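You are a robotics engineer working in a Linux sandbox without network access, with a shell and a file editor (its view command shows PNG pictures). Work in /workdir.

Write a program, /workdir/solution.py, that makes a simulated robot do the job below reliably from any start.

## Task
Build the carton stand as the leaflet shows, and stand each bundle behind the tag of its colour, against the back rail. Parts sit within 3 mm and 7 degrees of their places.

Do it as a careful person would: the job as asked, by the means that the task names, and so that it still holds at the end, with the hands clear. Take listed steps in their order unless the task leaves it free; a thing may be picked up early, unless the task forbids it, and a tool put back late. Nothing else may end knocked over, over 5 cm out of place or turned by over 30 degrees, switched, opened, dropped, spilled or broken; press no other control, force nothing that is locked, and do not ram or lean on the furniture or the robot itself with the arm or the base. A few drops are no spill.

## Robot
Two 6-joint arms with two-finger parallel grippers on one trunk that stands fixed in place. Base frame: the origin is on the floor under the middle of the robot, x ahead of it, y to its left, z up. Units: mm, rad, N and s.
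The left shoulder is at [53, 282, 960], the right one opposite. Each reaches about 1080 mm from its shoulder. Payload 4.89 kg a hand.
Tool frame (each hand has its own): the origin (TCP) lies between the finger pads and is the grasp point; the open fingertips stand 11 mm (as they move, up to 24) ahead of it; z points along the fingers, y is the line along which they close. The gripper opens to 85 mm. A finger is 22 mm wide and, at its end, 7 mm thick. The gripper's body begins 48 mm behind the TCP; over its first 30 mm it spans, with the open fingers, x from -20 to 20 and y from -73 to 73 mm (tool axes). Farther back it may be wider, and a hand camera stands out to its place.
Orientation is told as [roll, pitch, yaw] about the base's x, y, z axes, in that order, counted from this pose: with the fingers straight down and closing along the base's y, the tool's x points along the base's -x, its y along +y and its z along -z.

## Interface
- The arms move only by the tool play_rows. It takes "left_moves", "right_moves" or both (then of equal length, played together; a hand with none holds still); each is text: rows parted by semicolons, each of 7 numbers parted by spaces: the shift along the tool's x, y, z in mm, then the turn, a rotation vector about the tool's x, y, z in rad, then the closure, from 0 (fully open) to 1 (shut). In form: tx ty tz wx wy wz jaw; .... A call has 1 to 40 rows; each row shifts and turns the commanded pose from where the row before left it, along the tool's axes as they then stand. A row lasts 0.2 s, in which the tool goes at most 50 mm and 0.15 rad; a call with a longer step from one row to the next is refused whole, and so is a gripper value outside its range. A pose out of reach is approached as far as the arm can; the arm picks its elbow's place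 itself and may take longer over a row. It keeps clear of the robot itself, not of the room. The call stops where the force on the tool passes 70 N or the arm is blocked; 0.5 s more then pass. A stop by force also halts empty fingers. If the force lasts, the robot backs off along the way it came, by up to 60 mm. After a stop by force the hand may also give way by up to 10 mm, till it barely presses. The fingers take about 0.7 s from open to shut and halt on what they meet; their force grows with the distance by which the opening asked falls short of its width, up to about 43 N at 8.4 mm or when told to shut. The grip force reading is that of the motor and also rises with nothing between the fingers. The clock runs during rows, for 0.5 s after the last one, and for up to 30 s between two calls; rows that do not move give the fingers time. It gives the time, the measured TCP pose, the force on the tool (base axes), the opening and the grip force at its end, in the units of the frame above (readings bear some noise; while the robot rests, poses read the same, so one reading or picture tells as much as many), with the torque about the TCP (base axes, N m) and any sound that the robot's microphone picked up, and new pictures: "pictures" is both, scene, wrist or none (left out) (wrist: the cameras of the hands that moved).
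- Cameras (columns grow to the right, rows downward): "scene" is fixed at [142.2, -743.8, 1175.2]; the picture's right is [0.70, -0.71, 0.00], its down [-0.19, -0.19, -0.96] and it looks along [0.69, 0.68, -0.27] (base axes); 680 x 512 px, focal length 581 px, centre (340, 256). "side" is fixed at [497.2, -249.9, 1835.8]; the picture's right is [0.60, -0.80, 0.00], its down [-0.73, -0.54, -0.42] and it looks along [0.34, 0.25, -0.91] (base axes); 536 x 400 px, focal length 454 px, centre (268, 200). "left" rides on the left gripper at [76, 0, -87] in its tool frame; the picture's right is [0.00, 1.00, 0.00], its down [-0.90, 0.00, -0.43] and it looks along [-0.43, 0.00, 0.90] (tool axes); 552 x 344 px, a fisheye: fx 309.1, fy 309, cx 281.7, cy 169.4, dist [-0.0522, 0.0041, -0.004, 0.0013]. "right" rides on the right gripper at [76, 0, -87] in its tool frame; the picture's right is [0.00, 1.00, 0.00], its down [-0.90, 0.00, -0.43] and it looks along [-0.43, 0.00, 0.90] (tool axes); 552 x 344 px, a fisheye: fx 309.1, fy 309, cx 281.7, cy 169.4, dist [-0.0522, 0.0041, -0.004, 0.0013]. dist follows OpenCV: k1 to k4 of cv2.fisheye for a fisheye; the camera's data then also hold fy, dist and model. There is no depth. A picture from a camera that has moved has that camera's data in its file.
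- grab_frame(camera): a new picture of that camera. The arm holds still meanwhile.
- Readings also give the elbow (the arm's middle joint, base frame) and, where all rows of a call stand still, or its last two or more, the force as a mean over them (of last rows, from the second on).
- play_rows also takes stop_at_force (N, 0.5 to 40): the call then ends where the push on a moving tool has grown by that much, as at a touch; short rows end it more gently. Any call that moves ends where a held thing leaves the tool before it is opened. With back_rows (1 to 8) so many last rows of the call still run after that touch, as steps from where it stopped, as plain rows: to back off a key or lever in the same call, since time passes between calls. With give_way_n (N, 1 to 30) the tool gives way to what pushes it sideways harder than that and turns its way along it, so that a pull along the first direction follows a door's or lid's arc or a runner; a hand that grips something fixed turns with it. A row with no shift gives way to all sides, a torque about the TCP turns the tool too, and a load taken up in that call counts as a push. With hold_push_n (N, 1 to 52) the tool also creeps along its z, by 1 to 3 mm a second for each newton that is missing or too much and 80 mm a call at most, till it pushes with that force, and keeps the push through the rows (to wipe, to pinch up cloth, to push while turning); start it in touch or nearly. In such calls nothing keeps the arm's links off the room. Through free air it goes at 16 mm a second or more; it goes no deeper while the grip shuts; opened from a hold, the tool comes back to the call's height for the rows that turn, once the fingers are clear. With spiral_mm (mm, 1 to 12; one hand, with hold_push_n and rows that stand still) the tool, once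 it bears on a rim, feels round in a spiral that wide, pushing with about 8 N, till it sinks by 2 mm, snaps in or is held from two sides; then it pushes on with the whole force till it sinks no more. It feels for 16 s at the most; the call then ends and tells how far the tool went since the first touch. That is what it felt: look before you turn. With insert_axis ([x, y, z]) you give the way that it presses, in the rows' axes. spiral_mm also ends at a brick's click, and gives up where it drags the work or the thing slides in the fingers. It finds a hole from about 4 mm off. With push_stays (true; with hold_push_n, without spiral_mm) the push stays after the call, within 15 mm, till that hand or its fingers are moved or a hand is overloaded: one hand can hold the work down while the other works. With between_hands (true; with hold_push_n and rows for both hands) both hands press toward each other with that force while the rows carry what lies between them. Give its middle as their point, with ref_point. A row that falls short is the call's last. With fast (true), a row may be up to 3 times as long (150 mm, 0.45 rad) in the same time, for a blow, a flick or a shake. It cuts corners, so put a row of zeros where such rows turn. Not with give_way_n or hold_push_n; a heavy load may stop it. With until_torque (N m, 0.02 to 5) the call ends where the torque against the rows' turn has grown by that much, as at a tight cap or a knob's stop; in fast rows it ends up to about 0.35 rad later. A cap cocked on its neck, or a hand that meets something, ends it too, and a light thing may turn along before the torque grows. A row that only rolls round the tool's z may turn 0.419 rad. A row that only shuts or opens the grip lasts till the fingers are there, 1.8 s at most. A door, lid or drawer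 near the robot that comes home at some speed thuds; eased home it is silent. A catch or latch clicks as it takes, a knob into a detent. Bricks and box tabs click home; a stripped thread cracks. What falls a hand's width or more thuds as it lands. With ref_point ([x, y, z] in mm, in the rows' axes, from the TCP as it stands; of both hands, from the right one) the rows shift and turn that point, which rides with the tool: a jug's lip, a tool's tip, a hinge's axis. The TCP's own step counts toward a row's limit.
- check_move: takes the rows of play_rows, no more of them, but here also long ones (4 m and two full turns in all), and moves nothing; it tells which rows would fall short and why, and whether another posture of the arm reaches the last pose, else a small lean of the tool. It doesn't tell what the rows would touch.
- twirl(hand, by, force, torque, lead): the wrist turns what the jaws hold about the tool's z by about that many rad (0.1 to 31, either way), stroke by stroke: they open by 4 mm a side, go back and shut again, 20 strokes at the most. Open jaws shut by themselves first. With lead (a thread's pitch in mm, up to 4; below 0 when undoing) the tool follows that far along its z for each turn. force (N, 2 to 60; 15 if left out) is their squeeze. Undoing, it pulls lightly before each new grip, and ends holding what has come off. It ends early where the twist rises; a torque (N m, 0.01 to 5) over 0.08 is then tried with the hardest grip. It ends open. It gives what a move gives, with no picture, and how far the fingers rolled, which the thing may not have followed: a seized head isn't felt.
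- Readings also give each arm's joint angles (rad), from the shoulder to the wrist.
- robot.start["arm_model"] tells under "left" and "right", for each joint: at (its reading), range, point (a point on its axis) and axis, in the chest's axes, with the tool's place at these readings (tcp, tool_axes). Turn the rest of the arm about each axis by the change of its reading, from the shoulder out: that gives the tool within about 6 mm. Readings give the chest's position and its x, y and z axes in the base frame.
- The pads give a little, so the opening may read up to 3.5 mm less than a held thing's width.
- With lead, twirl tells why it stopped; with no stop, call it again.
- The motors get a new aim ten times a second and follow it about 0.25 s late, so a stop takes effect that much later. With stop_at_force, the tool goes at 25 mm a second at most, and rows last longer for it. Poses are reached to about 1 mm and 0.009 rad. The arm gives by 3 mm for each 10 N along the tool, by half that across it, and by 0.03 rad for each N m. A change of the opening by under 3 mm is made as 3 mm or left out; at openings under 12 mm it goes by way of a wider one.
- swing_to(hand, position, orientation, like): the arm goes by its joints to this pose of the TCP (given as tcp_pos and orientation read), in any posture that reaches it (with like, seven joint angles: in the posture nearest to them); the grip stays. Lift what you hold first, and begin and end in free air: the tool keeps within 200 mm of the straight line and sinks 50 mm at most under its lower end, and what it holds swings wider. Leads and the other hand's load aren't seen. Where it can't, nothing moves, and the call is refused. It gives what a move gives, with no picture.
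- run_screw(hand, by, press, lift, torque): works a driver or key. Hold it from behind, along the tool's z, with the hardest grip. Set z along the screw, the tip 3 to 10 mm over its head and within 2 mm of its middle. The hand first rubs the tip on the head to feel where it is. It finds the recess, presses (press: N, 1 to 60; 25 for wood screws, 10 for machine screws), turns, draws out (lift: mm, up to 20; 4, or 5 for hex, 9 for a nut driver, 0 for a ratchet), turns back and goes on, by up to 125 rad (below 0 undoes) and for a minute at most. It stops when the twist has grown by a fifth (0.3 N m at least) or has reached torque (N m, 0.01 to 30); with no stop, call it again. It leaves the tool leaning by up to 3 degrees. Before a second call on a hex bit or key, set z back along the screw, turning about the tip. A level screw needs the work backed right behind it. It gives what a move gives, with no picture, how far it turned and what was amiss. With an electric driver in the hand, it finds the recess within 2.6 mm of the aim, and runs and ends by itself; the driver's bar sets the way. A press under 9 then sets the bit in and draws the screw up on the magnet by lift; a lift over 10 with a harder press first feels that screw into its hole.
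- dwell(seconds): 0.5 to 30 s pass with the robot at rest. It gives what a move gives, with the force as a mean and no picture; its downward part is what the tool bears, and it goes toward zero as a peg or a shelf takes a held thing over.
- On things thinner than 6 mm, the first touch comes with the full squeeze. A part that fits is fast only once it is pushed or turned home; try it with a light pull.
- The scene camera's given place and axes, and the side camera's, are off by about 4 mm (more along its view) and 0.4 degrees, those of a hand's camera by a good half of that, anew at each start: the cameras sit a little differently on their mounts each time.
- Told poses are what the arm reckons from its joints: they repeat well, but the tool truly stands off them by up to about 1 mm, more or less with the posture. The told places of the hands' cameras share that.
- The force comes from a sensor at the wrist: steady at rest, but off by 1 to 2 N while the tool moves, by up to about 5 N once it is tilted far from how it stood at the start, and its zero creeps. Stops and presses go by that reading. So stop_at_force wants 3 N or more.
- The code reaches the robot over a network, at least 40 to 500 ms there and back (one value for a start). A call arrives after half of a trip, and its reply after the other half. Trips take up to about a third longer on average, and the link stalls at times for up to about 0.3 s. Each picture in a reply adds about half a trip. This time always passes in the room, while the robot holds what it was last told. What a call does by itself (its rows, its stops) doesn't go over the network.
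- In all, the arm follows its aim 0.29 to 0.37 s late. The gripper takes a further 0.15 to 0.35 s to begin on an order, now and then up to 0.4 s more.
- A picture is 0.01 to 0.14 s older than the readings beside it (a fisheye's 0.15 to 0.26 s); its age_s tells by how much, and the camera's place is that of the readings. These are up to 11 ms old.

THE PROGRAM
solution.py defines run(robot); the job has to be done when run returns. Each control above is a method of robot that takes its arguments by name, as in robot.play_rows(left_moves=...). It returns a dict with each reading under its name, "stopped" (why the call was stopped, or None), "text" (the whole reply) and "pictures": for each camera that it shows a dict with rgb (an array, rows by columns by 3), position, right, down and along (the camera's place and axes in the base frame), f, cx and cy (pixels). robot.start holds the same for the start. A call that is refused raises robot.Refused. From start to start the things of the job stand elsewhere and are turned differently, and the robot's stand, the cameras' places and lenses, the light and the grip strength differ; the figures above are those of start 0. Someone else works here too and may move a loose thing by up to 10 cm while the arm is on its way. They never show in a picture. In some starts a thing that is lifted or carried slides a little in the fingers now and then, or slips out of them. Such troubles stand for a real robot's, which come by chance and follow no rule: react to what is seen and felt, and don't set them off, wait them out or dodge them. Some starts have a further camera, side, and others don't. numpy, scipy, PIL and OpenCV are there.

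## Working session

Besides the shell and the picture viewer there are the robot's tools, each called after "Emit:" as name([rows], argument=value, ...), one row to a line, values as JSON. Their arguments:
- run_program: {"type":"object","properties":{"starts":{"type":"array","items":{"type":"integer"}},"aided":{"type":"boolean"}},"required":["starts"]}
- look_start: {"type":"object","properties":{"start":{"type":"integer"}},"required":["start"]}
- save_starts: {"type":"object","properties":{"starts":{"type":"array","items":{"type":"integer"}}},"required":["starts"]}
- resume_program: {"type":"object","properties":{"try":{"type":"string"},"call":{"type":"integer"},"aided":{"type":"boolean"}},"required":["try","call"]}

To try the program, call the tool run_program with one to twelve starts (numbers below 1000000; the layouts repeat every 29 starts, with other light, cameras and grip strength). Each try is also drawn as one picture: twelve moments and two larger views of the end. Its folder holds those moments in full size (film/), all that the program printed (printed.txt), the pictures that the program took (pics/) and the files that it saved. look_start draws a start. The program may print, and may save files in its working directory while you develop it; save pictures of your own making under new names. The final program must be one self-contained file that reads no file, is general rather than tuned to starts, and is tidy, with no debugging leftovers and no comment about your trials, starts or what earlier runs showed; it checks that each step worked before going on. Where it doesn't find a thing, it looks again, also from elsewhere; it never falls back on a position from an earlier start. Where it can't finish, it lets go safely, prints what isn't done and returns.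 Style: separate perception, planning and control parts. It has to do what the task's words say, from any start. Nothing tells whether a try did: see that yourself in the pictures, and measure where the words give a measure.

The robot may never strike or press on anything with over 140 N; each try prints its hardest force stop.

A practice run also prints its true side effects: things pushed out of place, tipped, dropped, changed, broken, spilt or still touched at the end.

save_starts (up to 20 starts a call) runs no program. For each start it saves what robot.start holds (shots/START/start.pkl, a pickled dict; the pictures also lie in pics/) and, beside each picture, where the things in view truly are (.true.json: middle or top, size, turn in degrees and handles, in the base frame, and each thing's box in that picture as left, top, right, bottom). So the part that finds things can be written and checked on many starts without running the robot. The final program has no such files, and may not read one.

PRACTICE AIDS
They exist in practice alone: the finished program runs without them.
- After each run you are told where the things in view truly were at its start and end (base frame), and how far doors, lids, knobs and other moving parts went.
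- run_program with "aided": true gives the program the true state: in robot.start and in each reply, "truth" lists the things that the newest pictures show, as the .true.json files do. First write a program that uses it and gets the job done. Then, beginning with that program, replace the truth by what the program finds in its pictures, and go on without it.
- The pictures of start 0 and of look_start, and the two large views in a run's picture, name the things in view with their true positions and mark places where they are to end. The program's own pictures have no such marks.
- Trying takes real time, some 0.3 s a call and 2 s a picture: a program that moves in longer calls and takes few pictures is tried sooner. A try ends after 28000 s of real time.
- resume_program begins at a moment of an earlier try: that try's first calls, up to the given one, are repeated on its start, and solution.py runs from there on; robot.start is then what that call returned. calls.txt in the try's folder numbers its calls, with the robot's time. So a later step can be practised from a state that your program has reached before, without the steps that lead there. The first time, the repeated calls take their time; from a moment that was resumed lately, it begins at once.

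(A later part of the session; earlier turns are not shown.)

Emit:
run_program(starts=[20,21,22,23,24,25])

```text
start 20: the program ran to its end; ended at 1606 s after 765 calls; force stops 0; side effects: none; picture: runs/018_start20/film.png
truly, at the start (base frame, mm): stand base middle [785.0, -180.0, 778.0], turned -90.0 degrees; wire hoop middle [802.0, 180.0, 805.0], turned -90.0 degrees; wire hoop middle [803.0, 135.0, 805.0], turned -90.0 degrees; wire hoop middle [803.0, 90.0, 805.0], turned -90.0 degrees; wire hoop middle [803.0, 45.0, 805.0], turned -90.0 degrees; wire hoop middle [804.0, 0.0, 805.0], turned -90.0 degrees; back rail middle [620.0, -181.0, 772.0], turned -90.0 degrees; green size tag middle [673.0, 56.0, 787.0], turned -90.0 degrees; green-banded bundle middle [777.0, -421.0, 808.0], turned -90.0 degrees; blue size tag middle [672.0, 184.0, 787.0], turned -90.0 degrees; blue-banded bundle middle [778.0, -553.0, 813.0], turned -90.0 degrees; orange size tag middle [674.0, -8.0, 787.0], turned -90.0 degrees; orange-banded bundle middle [776.0, -355.0, 819.0], turned -90.0 degrees; red size tag middle [673.0, 120.0, 787.0], turned -90.0 degrees; red-banded bundle middle [777.0, -487.0, 826.0], turned -90.0 degrees; tag holder middle [673.0, 88.0, 767.0], turned -90.0 degrees
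truly, at the end (base frame, mm): stand base middle [785.0, -180.0, 778.0], turned -90.0 degrees; wire hoop middle [809.0, -74.0, 803.0], turned -90.0 degrees; wire hoop middle [809.0, -126.0, 803.0], turned -90.0 degrees; wire hoop middle [810.0, -182.0, 803.0], turned -90.0 degrees; wire hoop middle [810.0, -232.0, 803.0], turned -89.0 degrees; wire hoop middle [810.0, -284.0, 803.0], turned -90.0 degrees; back rail middle [898.0, -180.0, 794.0], turned -90.0 degrees; green size tag middle [679.0, -104.0, 785.0], turned -90.0 degrees; green-banded bundle middle [812.0, -159.0, 830.0], turned 89.0 degrees; blue size tag middle [679.0, -155.0, 785.0], turned -90.0 degrees; blue-banded bundle middle [778.0, -553.0, 813.0], turned -90.0 degrees; orange size tag middle [680.0, -207.0, 785.0], turned -90.0 degrees; orange-banded bundle middle [806.0, -206.0, 841.0], turned -90.0 degrees; red size tag middle [680.0, -259.0, 785.0], turned 91.0 degrees; red-banded bundle middle [796.0, -258.0, 848.0], turned -89.0 degrees
[ 44] DROP hoop 4 at [806. -85. 800.] gap 0.0
Looking again: the hoop 4 slipped out of the right hand.
[ 66] FOUND hoop 4 [ 802. -110.  782.] up [ 0. -1. -0.]
[ 66] PICK hoop 4        right cost 26.0 site [45.  0. 56.] w 6 skim tilt 30 roll  -85 str 605 room 1.7 open 24 at [ 757. -129.  807.] cpu 0.7
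[ 72] PUT  hoop 4        right cost  5.0 site [45.  0. 56.] w 6 skim tilt 60 roll  -57 str 697 room 9.2 open 24 lean 0 cpu 0.0
[164] DROP back rail at [ 815. -180.  858.] gap 0.0
Looking again: the back rail slipped out of the right hand.
[185] FOUND back rail [ 869. -174.  793.] up [ 0. -0.  1.]
[185] PICK back rail     right cost 13.5 site [ 0. 26. 29.] w18 tilt  0 roll  -85 str 736 room 3.6 open 36 at [ 870. -200.  821.] cpu 2.3
[192] PUT  back rail     right cost  1.7 site [ 0. 26. 29.] w18 tilt  0 roll  -85 str 762 room 8.1 open 36 lean 0 cpu 0.0
[261] DROP red tag at [676. -55. 828.] gap 0.0
Looking again: the red tag slipped out of the right hand.
[282] FOUND red tag [661. -15. 778.] up [ 1.   -0.   -0.01]
[282] PICK red tag       right cost 27.6 site [ 0.  0. 38.] w34 skim tilt 31 roll  -53 str 712 room 1.4 open 52 at [661.   4. 802.] cpu 0.4
[289] PUT  red tag       right cost  8.4 site [ 0.  0. 38.] w34 skim tilt 60 roll    2 str 367 room 2.8 open 45 lean 0 cpu 0.0
[343] DROP green bundle at [ 799. -276.  932.] gap 29.1
Looking again: the green bundle slipped out of the right hand.
Looking again: not found: green bundle.
Looking again: not found: green bundle.
Looking again: not found: green bundle.
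Looking again: not found: green bundle.
Looking again: not found: green bundle.
Looking again: not found: green bundle.
Looking again: not found: green bundle.
Not done: green bundle, blue bundle.
[765] END cpu 180 clock 1606

start 21: the program ran to its end; ended at 1057 s after 505 calls; force stops 0; side effects: none; picture: runs/018_start21/film.png
truly, at the start (base frame, mm): stand base middle [801.0, -80.0, 778.0], turned -89.0 degrees; wire hoop middle [816.0, 280.0, 805.0], turned -89.0 degrees; wire hoop middle [816.0, 235.0, 805.0], turned -89.0 degrees; wire hoop middle [817.0, 190.0, 805.0], turned -89.0 degrees; wire hoop middle [818.0, 145.0, 805.0], turned -89.0 degrees; wire hoop middle [818.0, 100.0, 805.0], turned -89.0 degrees; back rail middle [633.0, -6.0, 772.0], turned 88.0 degrees; green size tag middle [688.0, 155.0, 787.0], turned -89.0 degrees; green-banded bundle middle [795.0, -321.0, 808.0], turned -89.0 degrees; blue size tag middle [686.0, 283.0, 787.0], turned -89.0 degrees; blue-banded bundle middle [797.0, -453.0, 813.0], turned -89.0 degrees; orange size tag middle [689.0, 91.0, 787.0], turned -89.0 degrees; orange-banded bundle middle [794.0, -255.0, 819.0], turned -89.0 degrees; red size tag middle [687.0, 219.0, 787.0], turned -89.0 degrees; red-banded bundle middle [796.0, -387.0, 826.0], turned -89.0 degrees; tag holder middle [687.0, 187.0, 767.0], turned -89.0 degrees
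truly, at the end (base frame, mm): stand base middle [801.0, -80.0, 778.0], turned -89.0 degrees; wire hoop middle [825.0, 26.0, 803.0], turned -89.0 degrees; wire hoop middle [826.0, -29.0, 803.0], turned -89.0 degrees; wire hoop middle [827.0, -79.0, 803.0], turned -89.0 degrees; wire hoop middle [827.0, -133.0, 803.0], turned -89.0 degrees; wire hoop middle [828.0, -183.0, 803.0], turned -89.0 degrees; back rail middle [914.0, -78.0, 794.0], turned -89.0 degrees; green size tag middle [694.0, -3.0, 785.0], turned -89.0 degrees; green-banded bundle middle [808.0, -281.0, 775.0], turned -166.0 degrees; blue size tag middle [696.0, -56.0, 785.0], turned -89.0 degrees; blue-banded bundle middle [832.0, -54.0, 835.0], turned -89.0 degrees; orange size tag middle [695.0, -107.0, 785.0], turned -89.0 degrees; orange-banded bundle middle [823.0, -106.0, 841.0], turned -89.0 degrees; red size tag middle [697.0, -160.0, 785.0], turned -89.0 degrees; red-banded bundle middle [813.0, -159.0, 848.0], turned -89.0 degrees; tag holder middle [688.0, 187.0, 767.0], turned -89.0 degrees
truly, parts that move: flat sock carton first long base flap turns from 90 (shut) to 0 (open) degrees: 0 at the start, 0 to 0 on the way, 0 at the end
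[113] DROP hoop 3 at [820. 166. 801.] gap 0.0
Looking again: the hoop 3 slipped out of the left hand.
[135] FOUND hoop 3 [813. 127. 790.] up [0. 1. 0.]
[135] PICK hoop 3        left  cost 23.3 site [-45.   0.  56.] w 6 skim tilt 50 roll   52 str 770 room 6.9 open 24 at [767. 104. 813.] cpu 0.1
[142] PUT  hoop 3        left  cost  4.0 site [-45.   0.  56.] w 6 skim tilt 40 roll   80 str 640 room 9.2 open 24 lean 0 cpu 0.0
[161] DROP back rail at [ 913. -117.  865.] gap 0.0
Looking again: the back rail slipped out of the right hand.
[183] FOUND back rail [ 892. -124.  789.] up [-1.  0. -0.]
[183] PICK back rail     right cost 13.6 site [-2. 26. 14.] w28 tilt 10 roll  -79 str 771 room 1.7 open 46 at [ 893. -100.  807.] cpu 5.6
[190] PASS back rail     left  cost  7.6 site [  0. -52.  21.] w18 tilt 43 roll  162 str 648 room 9.0 open 36 at [787.  -7. 906.] cpu 3.0
[253] DROP orange tag at [ 696. -108.  814.] gap 0.0
Looking again: the orange tag slipped out of the left hand.
[274] FOUND orange tag [ 698. -104.  793.] up [-0.02 -0.19  0.98]
Looking again: the red bundle was not seen in the hand, over the stand.
[342] FOUND orange bundle [ 809. -104.  841.] up [-0.  0.  1.]
[380] DROP green bundle at [ 808. -234.  933.] gap 29.6
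Looking again: the green bundle slipped out of the right hand.
[400] FOUND green bundle [ 808. -281.  775.] up [-0.  1.  0.]
[418] NONE cpu 0.6
Looking again: no hand gets the green bundle to its place.
[431] FOUND green bundle [ 808. -281.  775.] up [-0.  1. -0.]
[431] NONE cpu 0.6
Looking again: no hand gets the green bundle to its place.
[443] FOUND green bundle [ 808. -281.  775.] up [-0.  1. -0.]
[443] NONE cpu 0.6
Looking again: no hand gets the green bundle to its place.
[455] FOUND green bundle [ 808. -281.  775.] up [-0.  1. -0.]
[455] NONE cpu 0.6
Looking again: no hand gets the green bundle to its place.
[467] FOUND green bundle [ 808. -281.  775.] up [-0.  1. -0.]
[467] NONE cpu 0.6
Looking again: no hand gets the green bundle to its place.
[479] FOUND green bundle [ 808. -281.  775.] up [-0.  1. -0.]
[479] NONE cpu 0.6
Looking again: no hand gets the green bundle to its place.
[491] FOUND green bundle [ 808. -281.  775.] up [-0.  1. -0.]
[491] NONE cpu 0.6
Looking again: no hand gets the green bundle to its place.
[503] FOUND green bundle [ 808. -281.  775.] up [-0.  1. -0.]
[503] NONE cpu 0.6
Looking again: no hand gets the green bundle to its place.
Not done: green bundle.
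[505] END cpu 104 clock 1057

start 22: the program ran to its end; ended at 1102 s after 522 calls; force stops 0; side effects: none; picture: runs/018_start22/film.png
truly, at the start (base frame, mm): stand base middle [901.0, -136.0, 778.0], turned -89.0 degrees; wire hoop middle [913.0, 224.0, 805.0], turned -89.0 degrees; wire hoop middle [914.0, 179.0, 805.0], turned -89.0 degrees; wire hoop middle [915.0, 134.0, 805.0], turned -89.0 degrees; wire hoop middle [916.0, 89.0, 805.0], turned -89.0 degrees; wire hoop middle [917.0, 44.0, 805.0], turned -89.0 degrees; back rail middle [736.0, -140.0, 772.0], turned -89.0 degrees; green size tag middle [786.0, 99.0, 787.0], turned -89.0 degrees; green-banded bundle middle [896.0, -377.0, 808.0], turned -89.0 degrees; blue size tag middle [783.0, 227.0, 787.0], turned -89.0 degrees; blue-banded bundle middle [899.0, -509.0, 813.0], turned -89.0 degrees; orange size tag middle [787.0, 35.0, 787.0], turned -89.0 degrees; orange-banded bundle middle [894.0, -311.0, 819.0], turned -89.0 degrees; red size tag middle [785.0, 163.0, 787.0], turned -89.0 degrees; red-banded bundle middle [897.0, -443.0, 826.0], turned -89.0 degrees; stand board middle [871.0, -137.0, 754.0], turned -89.0 degrees
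truly, at the end (base frame, mm): stand base middle [901.0, -136.0, 778.0], turned -89.0 degrees; wire hoop middle [924.0, -29.0, 803.0], turned -89.0 degrees; wire hoop middle [925.0, -85.0, 803.0], turned -89.0 degrees; wire hoop middle [926.0, -134.0, 803.0], turned -89.0 degrees; wire hoop middle [927.0, -188.0, 803.0], turned -89.0 degrees; wire hoop middle [928.0, -239.0, 803.0], turned -89.0 degrees; back rail middle [1014.0, -134.0, 794.0], turned -89.0 degrees; green size tag middle [794.0, -61.0, 785.0], turned -89.0 degrees; green-banded bundle middle [894.0, -312.0, 775.0], turned 15.0 degrees; blue size tag middle [794.0, -113.0, 785.0], turned -89.0 degrees; blue-banded bundle middle [931.0, -109.0, 835.0], turned -89.0 degrees; orange size tag middle [795.0, -164.0, 785.0], turned -89.0 degrees; orange-banded bundle middle [920.0, -162.0, 841.0], turned -89.0 degrees; red size tag middle [796.0, -216.0, 785.0], turned 91.0 degrees; red-banded bundle middle [913.0, -214.0, 848.0], turned -89.0 degrees
truly, parts that move: flat sock carton first long base flap turns from 90 (shut) to 0 (open) degrees: 0 at the start, 0 to 0 on the way, 0 at the end
[114] DROP hoop 1 at [911. 224. 794.] gap 0.0
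Looking again: the hoop 1 slipped out of the left hand.
[136] FOUND hoop 1 [912. 225. 806.] up [-0.  0.  1.]
[147] REPLAN hoop 1
[166] DROP back rail at [ 885. -136.  874.] gap 0.0
Looking again: the back rail slipped out of the right hand.
[187] FOUND back rail [ 854. -140.  795.] up [-0. -0.  1.]
[261] DROP red tag at [790. -41. 828.] gap 0.0
Looking again: the red tag slipped out of the right hand.
[282] FOUND red tag [740.  -7. 762.] up [ 1.  0. -0.]
[282] PICK red tag       right cost 17.8 site [ 0.  0. 25.] w50 skim tilt 30 roll   12 str 580 room 1.7 open 68 at [735.  -7. 784.] cpu 4.5
[288] PUT  red tag       right cost  7.1 site [ 0.  0. 25.] w50 skim tilt 30 roll  -24 str 645 room 1.7 open 61 lean 90 cpu 2.7
[298] NOT SEATED red tag [859.69 -66.48 783.99 -39.09 -83.71 -39.09]
[298] PICK red tag       right cost 28.3 site [ 0.  0. 38.] w34 skim tilt 30 roll -106 str 735 room 1.7 open 39 at [831. -33. 808.] cpu 0.7
[305] PUT  red tag       right cost 10.1 site [ 0.  0. 38.] w34 skim tilt 60 roll    3 str 488 room 2.1 open 39 lean 0 cpu 0.0
[323]    LOST in play right 15 from [ 892.1 -311.1  899.4] at [ 892.  -311.2  973.3] gap 28.8 stopped in row 5 (right hand): the held thing left the tool; the comma
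Looking again: the orange bundle slipped out of the right hand.
[344] FOUND orange bundle [ 894. -311.  820.] up [ 0. -0.  1.]
Looking again: the red bundle was not seen in the hand, over the stand.
Looking again: the red bundle was not seen in the hand, over the stand.
[403] REPLAN red bundle
[407] REPLAN red bundle
[435] NONE cpu 0.6
Looking again: no hand gets the green bundle to its place.
[448] NONE cpu 0.6
Looking again: no hand gets the green bundle to its place.
[460] NONE cpu 0.6
Looking again: no hand gets the green bundle to its place.
[472] NONE cpu 0.6
Looking again: no hand gets the green bundle to its place.
[484] NONE cpu 0.6
Looking again: no hand gets the green bundle to its place.
[496] NONE cpu 0.6
Looking again: no hand gets the green bundle to its place.
[508] NONE cpu 0.6
Looking again: no hand gets the green bundle to its place.
[520] NONE cpu 0.6
Looking again: no hand gets the green bundle to its place.
Not done: green bundle.
[522] END cpu 114 clock 1102

start 23: the program ran to its end; ended at 534 s after 273 calls; force stops 0; side effects: none; picture: runs/018_start23/film.png
truly, at the start (base frame, mm): stand base middle [885.0, -20.0, 778.0], turned -90.0 degrees; wire hoop middle [905.0, 340.0, 805.0], turned -90.0 degrees; wire hoop middle [905.0, 295.0, 805.0], turned -90.0 degrees; wire hoop middle [905.0, 250.0, 805.0], turned -90.0 degrees; wire hoop middle [905.0, 205.0, 805.0], turned -90.0 degrees; wire hoop middle [905.0, 160.0, 805.0], turned -90.0 degrees; back rail middle [720.0, -20.0, 772.0], turned -90.0 degrees; green size tag middle [775.0, 217.0, 787.0], turned -90.0 degrees; green-banded bundle middle [875.0, -261.0, 808.0], turned -90.0 degrees; blue size tag middle [775.0, 345.0, 787.0], turned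 -90.0 degrees; blue-banded bundle middle [871.0, -410.0, 813.0], turned 118.0 degrees; orange size tag middle [775.0, 153.0, 787.0], turned -90.0 degrees; orange-banded bundle middle [875.0, -195.0, 819.0], turned -90.0 degrees; red size tag middle [775.0, 281.0, 787.0], turned -90.0 degrees; red-banded bundle middle [875.0, -327.0, 826.0], turned -90.0 degrees; tag holder middle [775.0, 249.0, 767.0], turned -90.0 degrees
truly, at the end (base frame, mm): stand base middle [885.0, -20.0, 778.0], turned -90.0 degrees; wire hoop middle [910.0, 84.0, 803.0], turned -90.0 degrees; wire hoop middle [909.0, 32.0, 803.0], turned -90.0 degrees; wire hoop middle [910.0, -20.0, 803.0], turned -90.0 degrees; wire hoop middle [909.0, -73.0, 803.0], turned -90.0 degrees; wire hoop middle [910.0, -125.0, 803.0], turned -90.0 degrees; back rail middle [971.0, -24.0, 794.0], turned -90.0 degrees; green size tag middle [775.0, 217.0, 787.0], turned -90.0 degrees; green-banded bundle middle [875.0, -261.0, 808.0], turned -90.0 degrees; blue size tag middle [775.0, 345.0, 787.0], turned -90.0 degrees; blue-banded bundle middle [871.0, -410.0, 813.0], turned 118.0 degrees; orange size tag middle [775.0, 153.0, 787.0], turned -90.0 degrees; orange-banded bundle middle [875.0, -195.0, 819.0], turned -90.0 degrees; red size tag middle [775.0, 281.0, 787.0], turned -90.0 degrees; red-banded bundle middle [875.0, -327.0, 826.0], turned -90.0 degrees
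[ 92] DROP hoop 2 at [905. 294. 794.] gap 0.0
Looking again: the hoop 2 slipped out of the left hand.
[114] FOUND hoop 2 [905. 294. 806.] up [-0.  0.  1.]
[158] DROP back rail at [981. -21. 875.] gap 0.0
Looking again: the back rail slipped out of the right hand.
[199] FOUND back rail [972. -25. 795.] up [-0. -0.  1.]
[199] NONE cpu 1.2
Looking again: no hand gets the back rail to its place.
[211] FOUND back rail [972. -25. 795.] up [ 0. -0.  1.]
[211] NONE cpu 1.1
Looking again: no hand gets the back rail to its place.
[223] FOUND back rail [972. -25. 795.] up [0. 0. 1.]
[223] NONE cpu 1.1
Looking again: no hand gets the back rail to its place.
[235] FOUND back rail [971. -25. 795.] up [0. 0. 1.]
[235] NONE cpu 1.1
Looking again: no hand gets the back rail to its place.
[247] FOUND back rail [971. -25. 795.] up [0. 0. 1.]
[247] NONE cpu 1.2
Looking again: no hand gets the back rail to its place.
[259] FOUND back rail [971. -25. 795.] up [0. 0. 1.]
[259] NONE cpu 1.1
Looking again: no hand gets the back rail to its place.
[271] FOUND back rail [972. -25. 795.] up [0. 0. 1.]
[271] NONE cpu 1.1
Looking again: no hand gets the back rail to its place.
Not done: back rail, green tag, blue tag, orange tag, red tag, green bundle, blue bundle, orange bundle, red bundle.
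[273] END cpu 62 clock 534

start 24: the program ran to its end; ended at 1047 s after 450 calls; force stops 0; side effects: none; picture: runs/018_start24/film.png
truly, at the start (base frame, mm): stand base middle [857.0, 28.0, 778.0], turned -88.0 degrees; wire hoop middle [863.0, 388.0, 805.0], turned -88.0 degrees; wire hoop middle [865.0, 344.0, 805.0], turned -88.0 degrees; wire hoop middle [867.0, 299.0, 805.0], turned -88.0 degrees; wire hoop middle [868.0, 254.0, 805.0], turned -88.0 degrees; wire hoop middle [870.0, 209.0, 805.0], turned -88.0 degrees; back rail middle [692.0, 22.0, 772.0], turned -88.0 degrees; green size tag middle [738.0, 261.0, 787.0], turned -88.0 degrees; green-banded bundle middle [856.0, -213.0, 808.0], turned -88.0 degrees; blue size tag middle [733.0, 388.0, 787.0], turned -88.0 degrees; blue-banded bundle middle [861.0, -345.0, 813.0], turned -88.0 degrees; orange size tag middle [740.0, 197.0, 787.0], turned -88.0 degrees; orange-banded bundle middle [854.0, -147.0, 819.0], turned -88.0 degrees; red size tag middle [735.0, 325.0, 787.0], turned -88.0 degrees; red-banded bundle middle [859.0, -279.0, 826.0], turned -88.0 degrees; stand board middle [827.0, 27.0, 754.0], turned -88.0 degrees
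truly, at the end (base frame, mm): stand base middle [857.0, 28.0, 778.0], turned -88.0 degrees; wire hoop middle [879.0, 135.0, 803.0], turned -88.0 degrees; wire hoop middle [881.0, 83.0, 803.0], turned -88.0 degrees; wire hoop middle [883.0, 29.0, 803.0], turned -88.0 degrees; wire hoop middle [883.0, -25.0, 803.0], turned -88.0 degrees; wire hoop middle [885.0, -75.0, 803.0], turned -88.0 degrees; back rail middle [970.0, 32.0, 794.0], turned -88.0 degrees; green size tag middle [748.0, 101.0, 785.0], turned -88.0 degrees; green-banded bundle middle [893.0, 108.0, 830.0], turned -88.0 degrees; blue size tag middle [751.0, 49.0, 785.0], turned -88.0 degrees; blue-banded bundle middle [887.0, 55.0, 835.0], turned -88.0 degrees; orange size tag middle [752.0, -3.0, 785.0], turned -88.0 degrees; orange-banded bundle middle [879.0, 3.0, 841.0], turned -88.0 degrees; red size tag middle [755.0, -55.0, 785.0], turned -88.0 degrees; red-banded bundle middle [871.0, -49.0, 848.0], turned -88.0 degrees; tag holder middle [737.0, 293.0, 767.0], turned -88.0 degrees
[ 59] DROP hoop 5 at [867. 252. 782.] gap 0.0
Looking again: the hoop 5 slipped out of the left hand.
[ 81] FOUND hoop 5 [868. 253. 805.] up [ 0. -0.  1.]
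[149] PICK back rail     left  cost 16.0 site [ 0. 52. 29.] w18 tilt 40 roll   81 str 536 room 8.6 open 36 at [689.  82. 797.] cpu 1.2
[155] PUT  back rail     left  cost  4.4 site [ 0. 52. 29.] w18 tilt 40 roll   84 str 808 room 5.1 open 29 lean 0 cpu 0.0
[158] DROP back rail at [701.  21. 859.] gap 0.0
Looking again: the back rail slipped out of the left hand.
[179] FOUND back rail [699.  25. 772.] up [ 0. -0.  1.]
[179] PICK back rail     left  cost 18.0 site [  0. -52.  29.] w18 tilt 40 roll   84 str 548 room 3.5 open 25 at [698.  86. 797.] cpu 0.9
[185] PUT  back rail     left  cost  4.5 site [  0. -52.  29.] w18 tilt 40 roll   84 str 808 room 5.1 open 29 lean 0 cpu 0.0
[219] DROP blue tag at [732. 389. 784.] gap 0.0
Looking again: the blue tag slipped out of the left hand.
[241] FOUND blue tag [734. 385. 789.] up [ 0.03 -0.21  0.98]
[336] DROP green bundle at [890. 107. 926.] gap 29.2
Looking again: the green bundle slipped out of the right hand.
[373] NOT SEATED blue bundle [ 858.26 -184.54  758.23   -0.      0.      2.25]
[390] NOT SEATED blue bundle [ 857.87 -184.84  758.23    0.     -0.      2.17]
[407] NOT SEATED blue bundle [ 858.23 -185.2   758.23    0.     -0.      2.24]
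[414] PASS blue bundle   left  cost  8.3 site [26.  0. 97.] w34 tilt 20 roll   77 str 636 room 7.4 open 52 at [716.  62. 953.] cpu 4.4
The stand is built, and each bundle stands behind its tag against the back rail.
[450] END cpu 117 clock 1047

start 25: the program ran to its end; ended at 1133 s after 501 calls; force stops 0; side effects: none; picture: runs/018_start25/film.png
truly, at the start (base frame, mm): stand base middle [785.0, -70.0, 778.0], turned -90.0 degrees; wire hoop middle [805.0, 290.0, 805.0], turned -90.0 degrees; wire hoop middle [805.0, 245.0, 805.0], turned -90.0 degrees; wire hoop middle [805.0, 200.0, 805.0], turned -90.0 degrees; wire hoop middle [805.0, 155.0, 805.0], turned -90.0 degrees; wire hoop middle [805.0, 110.0, 805.0], turned -90.0 degrees; back rail middle [620.0, -70.0, 772.0], turned -90.0 degrees; green size tag middle [675.0, 167.0, 787.0], turned -90.0 degrees; green-banded bundle middle [775.0, -311.0, 808.0], turned -90.0 degrees; blue size tag middle [675.0, 295.0, 787.0], turned -90.0 degrees; blue-banded bundle middle [775.0, -443.0, 813.0], turned -90.0 degrees; orange size tag middle [675.0, 103.0, 787.0], turned -90.0 degrees; orange-banded bundle middle [775.0, -245.0, 819.0], turned -90.0 degrees; red size tag middle [675.0, 231.0, 787.0], turned -90.0 degrees; red-banded bundle middle [775.0, -377.0, 826.0], turned -90.0 degrees; tag holder middle [675.0, 199.0, 767.0], turned -90.0 degrees
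truly, at the end (base frame, mm): stand base middle [785.0, -70.0, 778.0], turned -90.0 degrees; wire hoop middle [810.0, 34.0, 803.0], turned -90.0 degrees; wire hoop middle [811.0, -20.0, 803.0], turned -90.0 degrees; wire hoop middle [810.0, -70.0, 803.0], turned -90.0 degrees; wire hoop middle [810.0, -124.0, 803.0], turned -90.0 degrees; wire hoop middle [810.0, -174.0, 803.0], turned -90.0 degrees; back rail middle [898.0, -70.0, 794.0], turned -90.0 degrees; green size tag middle [679.0, 8.0, 785.0], turned -90.0 degrees; green-banded bundle middle [826.0, 9.0, 830.0], turned -90.0 degrees; blue size tag middle [679.0, -45.0, 785.0], turned -90.0 degrees; blue-banded bundle middle [816.0, -45.0, 835.0], turned -90.0 degrees; orange size tag middle [679.0, -97.0, 785.0], turned -90.0 degrees; orange-banded bundle middle [806.0, -97.0, 841.0], turned -90.0 degrees; red size tag middle [678.0, -148.0, 785.0], turned -90.0 degrees; red-banded bundle middle [796.0, -147.0, 848.0], turned -90.0 degrees; tag holder middle [676.0, 199.0, 767.0], turned -90.0 degrees
truly, parts that move: flat cup carton second long base flap turns from 90 (shut) to 0 (open) degrees: 0 at the start, 0 to 0 on the way, 0 at the end
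[ 60]    LOST in play left 10 from [802.4 155.1 856.3] at [802.4 155.1 883. ] gap 0.0 stopped in row 7 (left hand): the held thing left the tool; the comman
Looking again: the hoop 4 slipped out of the left hand.
[ 82] FOUND hoop 4 [805. 154. 804.] up [0. 0. 1.]
[123]    LOST in play left 10 from [805.8 245.5 856.9] at [805.6 245.6 887.2] gap 0.0 stopped in row 7 (left hand): the held thing left the tool; the comman
Looking again: the hoop 3 slipped out of the left hand.
[145] FOUND hoop 3 [806. 244. 804.] up [-0.  0.  1.]
[171] DROP hoop 1 at [807. 204. 800.] gap 0.0
Looking again: the hoop 1 slipped out of the left hand.
[193] FOUND hoop 1 [807. 167. 789.] up [-0.  1. -0.]
[193] PICK hoop 1        left  cost 23.2 site [-45.   0.  56.] w 6 skim tilt 50 roll   55 str 740 room 7.4 open 24 at [762. 144. 812.] cpu 0.3
[200] PUT  hoop 1        left  cost  4.0 site [-45.   0.  56.] w 6 skim tilt 40 roll   82 str 625 room 9.2 open 24 lean 0 cpu 0.0
[219] DROP back rail at [620. -71. 872.] gap 0.0
Looking again: the back rail slipped out of the right hand.
[241] FOUND back rail [621. -72. 771.] up [0. 0. 1.]
[269] REPLAN green tag
[320] DROP red tag at [676. 232. 776.] gap 0.0
Looking again: the red tag slipped out of the left hand.
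[342] FOUND red tag [677. 230. 786.] up [ 0. -0.  1.]
[385] DROP red bundle at [ 775. -377.  824.] gap 29.1
Looking again: the red bundle slipped out of the right hand.
[405] FOUND red bundle [ 774. -377.  825.] up [-0.  0.  1.]
The stand is built, and each bundle stands behind its tag against the back rail.
[501] END cpu 97 clock 1133
```

```bash
cd /workdir/dev; awk -F'[][ ]+' '$2>=316 && $2<=412' ../runs/018_start22/log.txt | grep -v "PART.*\(hoop\|tag\|rail\|base\)" | grep -v "fit \(hoop\|tag\|rail\)" | cut -c1-170 | grep -v "play.*gap 28.9\|play left.*gap 24" | head -120
```

```text
[316   707s]    play right 16  at [ 883.  -311.5  928.8] err [ 0.25 -0.44 -0.38 -0.22 -0.32 -0.15] F [0.4 0.2 0.2] gap 39.1 0.1  
[317   708s]    play right 3  at [ 882.9 -311.5  928.8] err [ 0.05 -0.26 -0.23 -0.13 -0.19 -0.09] F [0.3 0.4 0.2] gap 52.1 0.0  
[318   708s]    fit bundle orange [318] sup 0.98 n 56 moved [ 0.17  0.07  0.19 -0.01  0.03  0.06] to [ 893.71 -310.78  759.17]
[319   712s]    play right 12 {'stop_at_force': 6} at [ 892.2 -311.3  879.6] err [ 0.59 -0.47 -0.34  0.28 -0.08  0.39] F [0.6 0.2 0.3] gap 52.1 0.0  
[320   714s]    play right 3  at [ 892.2 -311.3  879.8] err [ 0.59 -0.47 -0.14  0.28 -0.08  0.39] F [0.6 0.  0.3] gap 33.6 19.9  
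[321   716s]    play right 6 {'stop_at_force': 15} at [ 892.1 -311.1  899.5] err [ 0.49 -0.27 -0.44  0.28 -0.08  0.28] F [ 0.   0.  -1.8] gap 33.6 19.8  
[321   716s] PUT  orange bundle right cost  1.4 site [  0.   0. 109.] w34 tilt 10 roll    7 str 765 room 9.0 open 52 lean 0 cpu 0.0
[322   723s] TROUBLE the orange bundle slipped out of the right hand
[323   723s]    LOST in play right 15 from [ 892.1 -311.1  899.4] at [ 892.  -311.2  973.3] gap 28.8 stopped in row 5 (right hand): the held thing left the tool; the comm
[324   727s]    play right 8  at [ 800.3 -175.4  972.4] err [ 0.36  0.29 -0.28  0.    0.1  -0.11] F [ 1.2 -0.4  0.5] gap 28.8 0.0  
[326   730s]    play right 10  at [ 830.1 -416.1  972.7] err [ 0.16 -0.41  0.02  0.11 -0.01 -0.08] F [ 0.6  0.3 -0.3] gap 28.8 0.1  
[328   732s]    play right 6  at [ 749.9 -416.4  972.9] err [-0.04 -0.71  0.22 -0.   -0.01 -0.11] F [ 0.6  0.1 -0.2] gap 28.8 0.1  
[335   742s]    fit base yellow [333, 327, 331, 325] sup 0.93 n 2581 moved [-0.14 -0.06 -0.01  0.06  0.16  0.05] to [ 900.02 -135.74  780.97]
[335   742s]    fit bundle blue [331, 325, 329, 327] sup 0.98 n 190 moved [ 0.    0.13 -0.04  0.03  0.02 -0.04] to [ 897.46 -508.42  758.95]
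[335   742s]    fit bundle red [329, 331, 325, 327] sup 0.60 n 435 moved [ 0.01  0.16  0.01 -0.02  0.07 -0.04] to [ 896.06 -442.73  758.99]
[335   742s]    fit bundle red [329, 331, 325, 327] sup 0.61 n 434 moved [-0.1   0.24  0.04 -0.02  0.11 -0.06] to [ 895.95 -442.65  759.03]
[335   742s]    fit bundle red [329, 331, 325, 327] sup 0.61 n 434 moved [-0.2   0.25  0.07 -0.02  0.14 -0.09] to [ 895.85 -442.64  759.06]
[336   745s]    play right 6  at [ 766.7 -376.   998.1] err [ 0.17  0.61 -0.05 -0.2  -0.02  0.17] F [ 1.3 -0.5  0. ] gap 28.8 0.1  
[338   750s]    play right 17  at [ 894.7 -416.9  972.3] err [ 0.15 -0.07 -0.38 -0.22  0.11  0.04] F [ 0.   0.1 -0.7] gap 28.8 0.1  
[344   764s]    fit bundle orange [325, 344, 341, 327] sup 0.95 n 616 moved [ 2.45 -1.24 -0.02 -0.85 -1.7  -0.16] to [ 893.76 -310.8   759.17]
[344   764s]    fit bundle green [341, 337, 344, 339] sup 0.99 n 335 moved [ -0.39   2.72  -0.67 -13.25  -2.85   0.95] to [ 894.64 -376.81  859.44]
[344   764s] PART green bundle [ 894.31 -376.13  758.99    0.      0.      1.02]  
[344   764s] PART blue bundle [ 897.46 -508.42  758.99    0.      0.      1.05]  
[344   764s] PART orange bundle [ 893.76 -310.8   758.99   -0.     -0.      1.21]  
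[344   764s] PART red bundle [ 896.05 -442.89  758.99   -0.      0.      0.96]  
[344   764s] FOUND orange bundle [ 894. -311.  820.] up [ 0. -0.  1.]
[344   764s] PICK orange bundle right cost  2.8 site [  0.   0. 109.] w34 tilt 10 roll   -3 str 701 room 8.8 open 52 at [ 892. -311.  880.] cpu 0.1
[346   781s]    play right 16  at [ 883.3 -310.6  928.9] err [ 0.33  0.42 -0.28 -0.11 -0.03  0.09] F [ 0.4 -0.1  0.2] gap 28.8 0.1  
[347   782s]    play right 3  at [ 883.3 -310.7  928.9] err [ 0.2   0.15 -0.17 -0.07 -0.02  0.05] F [0.4 0.2 0.3] gap 51.6 0.1  
[348   782s]    fit bundle orange [348] sup 1.00 n 56 moved [ 0.14  0.1   0.16 -0.    0.04  0.04] to [ 893.9  -310.69  759.15]
[349   786s]    play right 12 {'stop_at_force': 6} at [ 891.3 -310.6  879.8] err [-0.49  0.14 -0.14 -0.11 -0.03  0.05] F [0.1 0.2 0.2] gap 51.6 0.1  
[350   788s]    play right 3  at [ 891.2 -310.6  879.9] err [-0.59  0.14 -0.04  0.   -0.08  0.07] F [0.  0.1 0.1] gap 33.6 19.7  
[351   790s]    play right 5 {'stop_at_force': 15} at [ 891.8 -310.1  899.9] err [ 0.01  0.64 -0.04  0.   -0.03  0.07] F [ 0.4  0.  -1.2] gap 33.6 19.6  
[351   790s] PUT  orange bundle right cost  1.4 site [  0.   0. 109.] w34 tilt 10 roll    7 str 765 room 9.0 open 52 lean 0 cpu 0.0
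[352   794s]    play right 15  at [ 918.6 -161.1  981.8] err [-0.3   0.28 -0.14  0.   -0.03  0.21] F [ 0.8  0.  -0.8] gap 33.6 20.0  
[355   799s]    fit base yellow [354, 355] sup 0.96 n 752 moved [-0.05  0.34  0.32  0.01  0.    0.04] to [ 899.96 -135.41  781.31]
[355   799s]    fit bundle orange [354, 355] sup 0.98 n 204 moved [ 0.43 -0.1  -3.24 -0.03  0.08 -0.04] to [ 921.3  -161.55  857.71]
[356   804s]    play right 19 {'stop_at_force': 5} at [ 914.  -160.2  907.5] err [-0.28  0.9   0.   -0.03  0.05  0.13] F [ 0.3  0.  -0.9] gap 33.6 20.5  
[357   806s]    play right 6 {'stop_at_force': 4} at [ 918.4 -160.6  907.6] err [-0.38  0.41  0.1  -0.15  0.16  0.11] F [-0.1  0.3 -1.3] gap 33.6 19.9  
[358   808s]    play right 5 {'stop_at_force': 5} at [ 918.5 -160.5  906.7] err [-0.28  0.51  2.7  -0.03 -0.01  0.13] F [0.1 0.2 0.5] gap 33.6 19.5 stopped in row 5 (righ
[359   810s]    play right 3  at [ 918.5 -160.5  906.7] err [0. 0. 0. 0. 0. 0.] F [0.4 0.2 0.1] gap 52.1 0.1  
[360   812s]    play right 8  at [ 909.8 -160.4  955.4] err [-0.02  0.27 -0.54  0.    0.    0.  ] F [ 0.4  0.2 -0.9] gap 52.1 0.0  
[362   812s]    fit base yellow [361, 362] sup 0.94 n 782 moved [ 0.04  0.1   0.1  -0.01 -0.04 -0.02] to [ 900.   -135.3   781.09]
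[362   812s]    fit bundle orange [361, 362] sup 1.00 n 202 moved [-1.54 -0.11  0.12  0.01 -0.01  0.15] to [ 919.43 -161.1   781.11]
[362   812s] SEAT orange bundle [-1.58 -0.18 -0.    0.02  0.03  0.16] base [ 900.   -135.3   780.99   -0.     -0.      1.13] 
[362   812s] PICK red bundle    right cost  8.4 site [  0.   0. 123.] w34 tilt 10 roll  -12 str 700 room 9.0 open 52 at [ 894. -443.  894.] cpu 1.5
[363   817s]    play right 11  at [ 884.8 -443.6  942.9] err [-0.46 -0.53 -0.28  0.12 -0.2  -0.14] F [ 0.5  0.7 -0.6] gap 52.1 0.1  
[364   818s]    play right 3  at [ 884.8 -443.4  942.7] err [-0.28 -0.12 -0.37  0.07 -0.12 -0.09] F [ 0.5  0.5 -0.4] gap 52.1 0.0  
[365   818s]    fit bundle red [365] sup 1.00 n 56 moved [ 0.38  0.14  0.12 -0.01  0.06  0.12] to [ 896.43 -442.75  759.11]
[366   822s]    play right 12 {'stop_at_force': 6} at [ 894.3 -442.5  893.7] err [-0.02  0.29 -0.24  0.12 -0.2  -0.26] F [0.8 0.4 0.1] gap 52.1 0.0  
[367   824s]    play right 3  at [ 894.4 -442.4  894. ] err [ 0.08  0.39  0.06  0.   -0.08  0.29] F [0.4 0.4 0.2] gap 34.1 19.9  
[368   826s]    play right 5 {'stop_at_force': 15} at [ 894.6 -442.7  914.2] err [ 0.28  0.09  0.26 -0.12  0.31  0.27] F [ 0.3  0.1 -0.9] gap 33.6 20.4  
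[368   826s] PUT  red bundle    right cost  7.0 site [  0.   0. 123.] w34 tilt 10 roll    4 str 746 room 1.7 open 39 lean 0 cpu 0.0
[369   831s]    play right 21  at [ 910.4 -213.3  995.1] err [ 0.47 -0.18 -0.84  0.   -0.03  0.19] F [ 0.2  0.1 -1.3] gap 33.6 20.2  
[372   833s]    fit base yellow [371, 372] sup 0.95 n 724 moved [-0.06  0.2   0.31 -0.01 -0.01 -0.06] to [ 899.94 -135.1   781.29]
[372   833s]    fit bundle red [371, 372] sup 0.55 n 148 moved [-0.45  0.03 -1.18  0.16 -0.22  0.16] to [ 912.12 -213.12  858.97]
[372   833s]    fit base yellow [371, 372] sup 0.95 n 732 moved [-0.24  0.04  0.39 -0.02  0.02 -0.09] to [ 899.76 -135.26  781.37]
[372   833s]    fit bundle red [371, 372] sup 0.52 n 151 moved [-0.39 -0.54 -5.25 -0.31 -0.4   0.19] to [ 912.18 -213.69  854.9 ]
[372   833s]    fit base yellow [371, 372] sup 0.95 n 727 moved [-0.27  0.31  0.45 -0.    0.01 -0.09] to [ 899.73 -134.99  781.44]
[372   833s]    fit bundle red [371, 372] sup 0.26 n 174 moved [ 2.03  1.71 -8.68  1.03 -0.42  0.44] to [ 890.17 -212.    853.9 ]
[372   833s]    fit base yellow [371, 372] sup 0.95 n 746 moved [-0.26 -0.22  0.44 -0.    0.03 -0.09] to [ 899.74 -135.52  781.42]
[372   833s]    fit bundle red [371, 372] sup 0.44 n 114 moved [ 0.44 -1.5  -8.38 -1.08 -0.14  0.58] to [ 937.44 -214.08  854.23]
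[372   833s]    fit base yellow [371, 372] sup 0.93 n 608 moved [-0.16 -0.58  0.36 -0.08  0.03 -0.12] to [ 899.84 -135.88  781.34]
[372   833s]    fit bundle red [371, 372] sup 0.22 n 143 moved [-4.54 -0.62  0.65 -1.6   1.18 -1.12] to [ 854.54 -215.    873.01]
[372   833s]    fit base yellow [371, 372] sup 0.95 n 747 moved [-0.26  0.08  0.39 -0.    0.02 -0.08] to [ 899.74 -135.22  781.37]
[372   833s]    fit bundle red [371, 372] sup 0.45 n 104 moved [-4.4   0.42 -0.8   0.27  1.99 -0.15] to [ 961.65 -211.5   871.62]
[372   833s] TROUBLE the red bundle was not seen in the hand, over the stand
[378   844s]    fit base yellow [378, 376, 374] sup 0.93 n 1887 moved [-0.1  -0.74 -0.39  0.    0.12  0.03] to [ 899.9  -136.04  780.59]
[378   844s]    fit bundle blue [376, 378, 374] sup 0.99 n 183 moved [-0.29 -0.18 -0.17 -0.01  0.02 -0.09] to [ 897.18 -508.6   758.81]
[378   844s]    fit bundle orange [374, 378, 376] sup 0.97 n 350 moved [-0.27  0.04 -0.21  0.01  0.01 -0.07] to [ 919.07 -161.79  780.77]
[378   844s]    fit base yellow [374, 378, 376] sup 0.92 n 1545 moved [ 0.02 -0.22 -0.43  0.01  0.14  0.01] to [ 899.92 -136.26  780.55]
[378   844s]    fit bundle orange [374, 378, 376] sup 0.97 n 348 moved [-0.15 -0.02 -0.18  0.04  0.02 -0.09] to [ 919.19 -161.85  780.8 ]
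[386   859s]    fit base yellow [384, 386, 382] sup 0.95 n 819 moved [ 0.02  0.15 -0.23 -0.05  0.03 -0.05] to [ 899.94 -136.11  780.76]
[386   859s]    fit bundle orange [384, 386, 382] sup 0.98 n 176 moved [-0.01  0.05  0.03 -0.07  0.07 -0.01] to [ 919.17 -161.66  781.32]
[386   859s]    fit base yellow [384, 386, 382] sup 0.95 n 639 moved [ 0.01  0.05 -0.24 -0.03  0.02 -0.  ] to [ 899.94 -136.06  780.75]
[386   859s]    fit bundle orange [384, 386, 382] sup 0.97 n 178 moved [-0.1   0.08 -0.12 -0.13  0.1   0.02] to [ 919.09 -161.64  781.17]
[389   864s]    fit bundle green [380, 379, 374, 389] sup 0.93 n 363 moved [  0.44  -3.82  10.45  -0.65 -14.56  -1.52] to [ 894.17 -362.38  775.66]
[389   864s] PART green bundle [ 894.17 -362.38  775.99  -90.     -0.55    0.55]  
[389   864s] PART blue bundle [ 897.18 -508.6   758.99   -0.      0.      0.95]  
[389   864s] PART orange bundle [ 919.09 -161.64  781.39   -0.05    0.01    1.2 ] seat OK
[389   864s] PART red bundle [ 912.57 -213.45  860.15    0.     -0.03    1.32]  
[389   864s] PUT  red bundle    right cost  5.7 site [  0.   0. 123.] w34 tilt 10 roll    4 str 745 room 2.1 open 39 lean 0 cpu 0.0
[390   868s]    play right 2  at [ 909.5 -214.   995.8] err [-0.36 -0.12 -0.14  0.   -0.03  0.2 ] F [-0.1  0.3 -1.5] gap 33.6 19.9  
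[393   877s]    fit base yellow [392, 393] sup 0.95 n 624 moved [-0.03  0.6   0.12 -0.03 -0.02 -0.07] to [ 899.91 -135.46  781.11]
[393   877s]    fit bundle red [392, 393] sup 0.49 n 173 moved [-0.53 -0.22 -0.71  0.07 -0.18  0.14] to [ 911.24 -213.97  859.94]
[393   877s]    fit base yellow [392, 393] sup 0.94 n 639 moved [-0.17  0.24  0.24 -0.05 -0.01 -0.12] to [ 899.77 -135.81  781.23]
[393   877s]    fit bundle red [392, 393] sup 0.63 n 173 moved [ 1.36 -2.59 -7.33 -1.52 -2.07  0.38] to [ 913.13 -216.34  853.32]
[393   877s]    fit base yellow [392, 393] sup 0.93 n 621 moved [-0.1   0.77  0.12 -0.02 -0.05 -0.08] to [ 899.84 -135.28  781.11]
[393   877s]    fit bundle red [392, 393] sup 0.16 n 160 moved [ 0.64  5.54 -4.49  2.85  0.44  0.97] to [ 887.98 -208.77  858.6 ]
[393   877s]    fit base yellow [392, 393] sup 0.94 n 649 moved [-0.13  0.7   0.24 -0.02 -0.02 -0.08] to [ 899.82 -135.36  781.22]
[393   877s]    fit bundle red [392, 393] sup 0.71 n 175 moved [-22.12  -1.43 -19.88  -0.62   9.89  -0.3 ] to [ 914.07 -214.62  843.23]
[393   877s]    fit base yellow [392, 393] sup 0.93 n 507 moved [-0.17  0.13  0.33 -0.18 -0.06 -0.21] to [ 899.77 -135.93  781.32]
[393   877s]    fit bundle red [392, 393] sup 0.12 n 155 moved [-5.23 -1.35  1.42 -1.69  1.33 -0.88] to [ 853.05 -216.33  874.28]
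[393   877s]    fit base yellow [392, 393] sup 0.93 n 651 moved [-0.15  0.38  0.21 -0.03 -0.02 -0.09] to [ 899.79 -135.68  781.2 ]
[393   877s]    fit bundle red [392, 393] sup 0.44 n 109 moved [-22.31  -2.   -13.94  -1.34  11.09   0.3 ] to [ 942.94 -214.52  858.97]
[393   877s] TROUBLE the red bundle was not seen in the hand, over the stand
[399   890s]    fit base yellow [399, 397, 395] sup 0.92 n 1896 moved [-0.1  -0.3  -0.5   0.01  0.1   0.05] to [ 899.85 -136.36  780.49]
[399   890s]    fit bundle green [397, 399, 395] sup 0.85 n 199 moved [-0.42 -0.06 -0.11  0.    0.   -0.08] to [ 893.75 -362.44  775.88]
[399   890s]    fit bundle green [397, 399, 395] sup 0.85 n 201 moved [-0.97  0.11 -0.01 -0.01  0.05 -0.14] to [ 893.2  -362.27  775.98]
[399   890s]    fit bundle green [397, 399, 395] sup 0.85 n 201 moved [-1.03  0.15  0.02 -0.03  0.13 -0.14] to [ 893.14 -362.23  776.  ]
[399   890s]    fit bundle blue [397, 399, 395] sup 1.00 n 182 moved [-0.32 -0.13 -0.16 -0.01  0.02 -0.02] to [ 896.86 -508.73  758.82]
[399   890s]    fit bundle orange [395, 399, 397] sup 0.97 n 349 moved [-0.31  0.15 -0.38  0.03 -0.   -0.15] to [ 918.71 -161.77  781.01]
[399   890s]    fit base yellow [395, 399, 397] sup 0.91 n 1549 moved [-0.07 -0.06 -0.4  -0.01  0.1  -0.01] to [ 899.78 -136.42  780.59]
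[399   890s]    fit bundle orange [395, 399, 397] sup 0.97 n 348 moved [ 0.1  -0.13 -0.7   0.05  0.01 -0.06] to [ 919.12 -162.05  780.69]
[399   890s] PART green bundle [ 893.75 -362.44  775.99  -90.     -0.48    0.48]  
[399   890s] PART blue bundle [ 896.86 -508.73  758.99   -0.      0.      0.93]  
[399   890s] PART orange bundle [ 919.12 -162.05  781.12    0.01   -0.09    1.19] seat OK
[399   890s] PART red bundle [ 911.67 -213.85  860.75    0.     -0.03    1.32]  
[399   890s] PUT  red bundle    right cost  6.2 site [  0.   0. 123.] w34 tilt 10 roll    4 str 745 room 2.0 open 39 lean 0 cpu 0.0
[400   892s]    play right 2  at [ 909.6 -214.   995.7] err [-0.15  0.23 -0.24  0.   -0.03  0.16] F [ 0.2  0.6 -1.5] gap 33.6 20.0  
[403   896s]    fit base yellow [402, 403] sup 0.96 n 660 moved [ 0.11  0.86  0.21 -0.05  0.02 -0.07] to [ 899.89 -135.56  781.19]
[403   896s]    fit bundle red [402, 403] sup 0.46 n 169 moved [-0.5  -0.15 -0.42  0.11 -0.12  0.2 ] to [ 911.27 -214.2   860.33]
[403   896s]    fit base yellow [402, 403] sup 0.96 n 666 moved [ 0.11  0.52  0.27 -0.06  0.06 -0.11] to [ 899.89 -135.9   781.26]
[403   896s]    fit bundle red [402, 403] sup 0.80 n 174 moved [ 1.64 -2.41 -9.51 -1.58 -2.08  0.2 ] to [ 913.41 -216.46  851.24]
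[403   896s]    fit base yellow [402, 403] sup 0.96 n 662 moved [ 0.04  1.2   0.29 -0.03  0.04 -0.11] to [ 899.82 -135.22  781.27]
[403   896s]    fit bundle red [402, 403] sup 0.35 n 156 moved [11.73  8.01 -1.4   3.93 -5.01  0.56] to [ 899.07 -206.6   861.79]
[403   896s]    fit base yellow [402, 403] sup 0.96 n 676 moved [ 0.09  1.07  0.35 -0.03  0.05 -0.09] to [ 899.87 -135.35  781.34]
[403   896s]    fit bundle red [402, 403] sup 0.58 n 176 moved [-18.28  -5.97 -15.99  -2.82   7.94  -0.03] to [ 917.92 -219.45  847.22]
[403   896s]    fit base yellow [402, 403] sup 0.94 n 529 moved [ 0.16  0.37  0.32 -0.17  0.   -0.18] to [ 899.94 -136.04  781.3 ]
[403   896s]    fit bundle red [402, 403] sup 0.13 n 151 moved [-4.12 -0.51  0.52 -1.57  1.12 -1.04] to [ 854.16 -215.79  873.48]
```

```bash
cd /workdir/dev; python replay.py 018_start22 327 365 371 372; grep -n "^36[89]\|^370" ../runs/018_start22/calls.txt | cut -c1-1500; ls ../runs/018_start22/film
```

```text
368:368 825.8 s play_rows
369:369 830.8 s play_rows
370:370 832.7 s play_rows
00_0s.png
01_54s.png
02_88s.png
03_131s.png
04_192s.png
05_270s.png
06_343s.png
07_477s.png
08_663s.png
09_864s.png
10_959s.png
11_1102s.png
```

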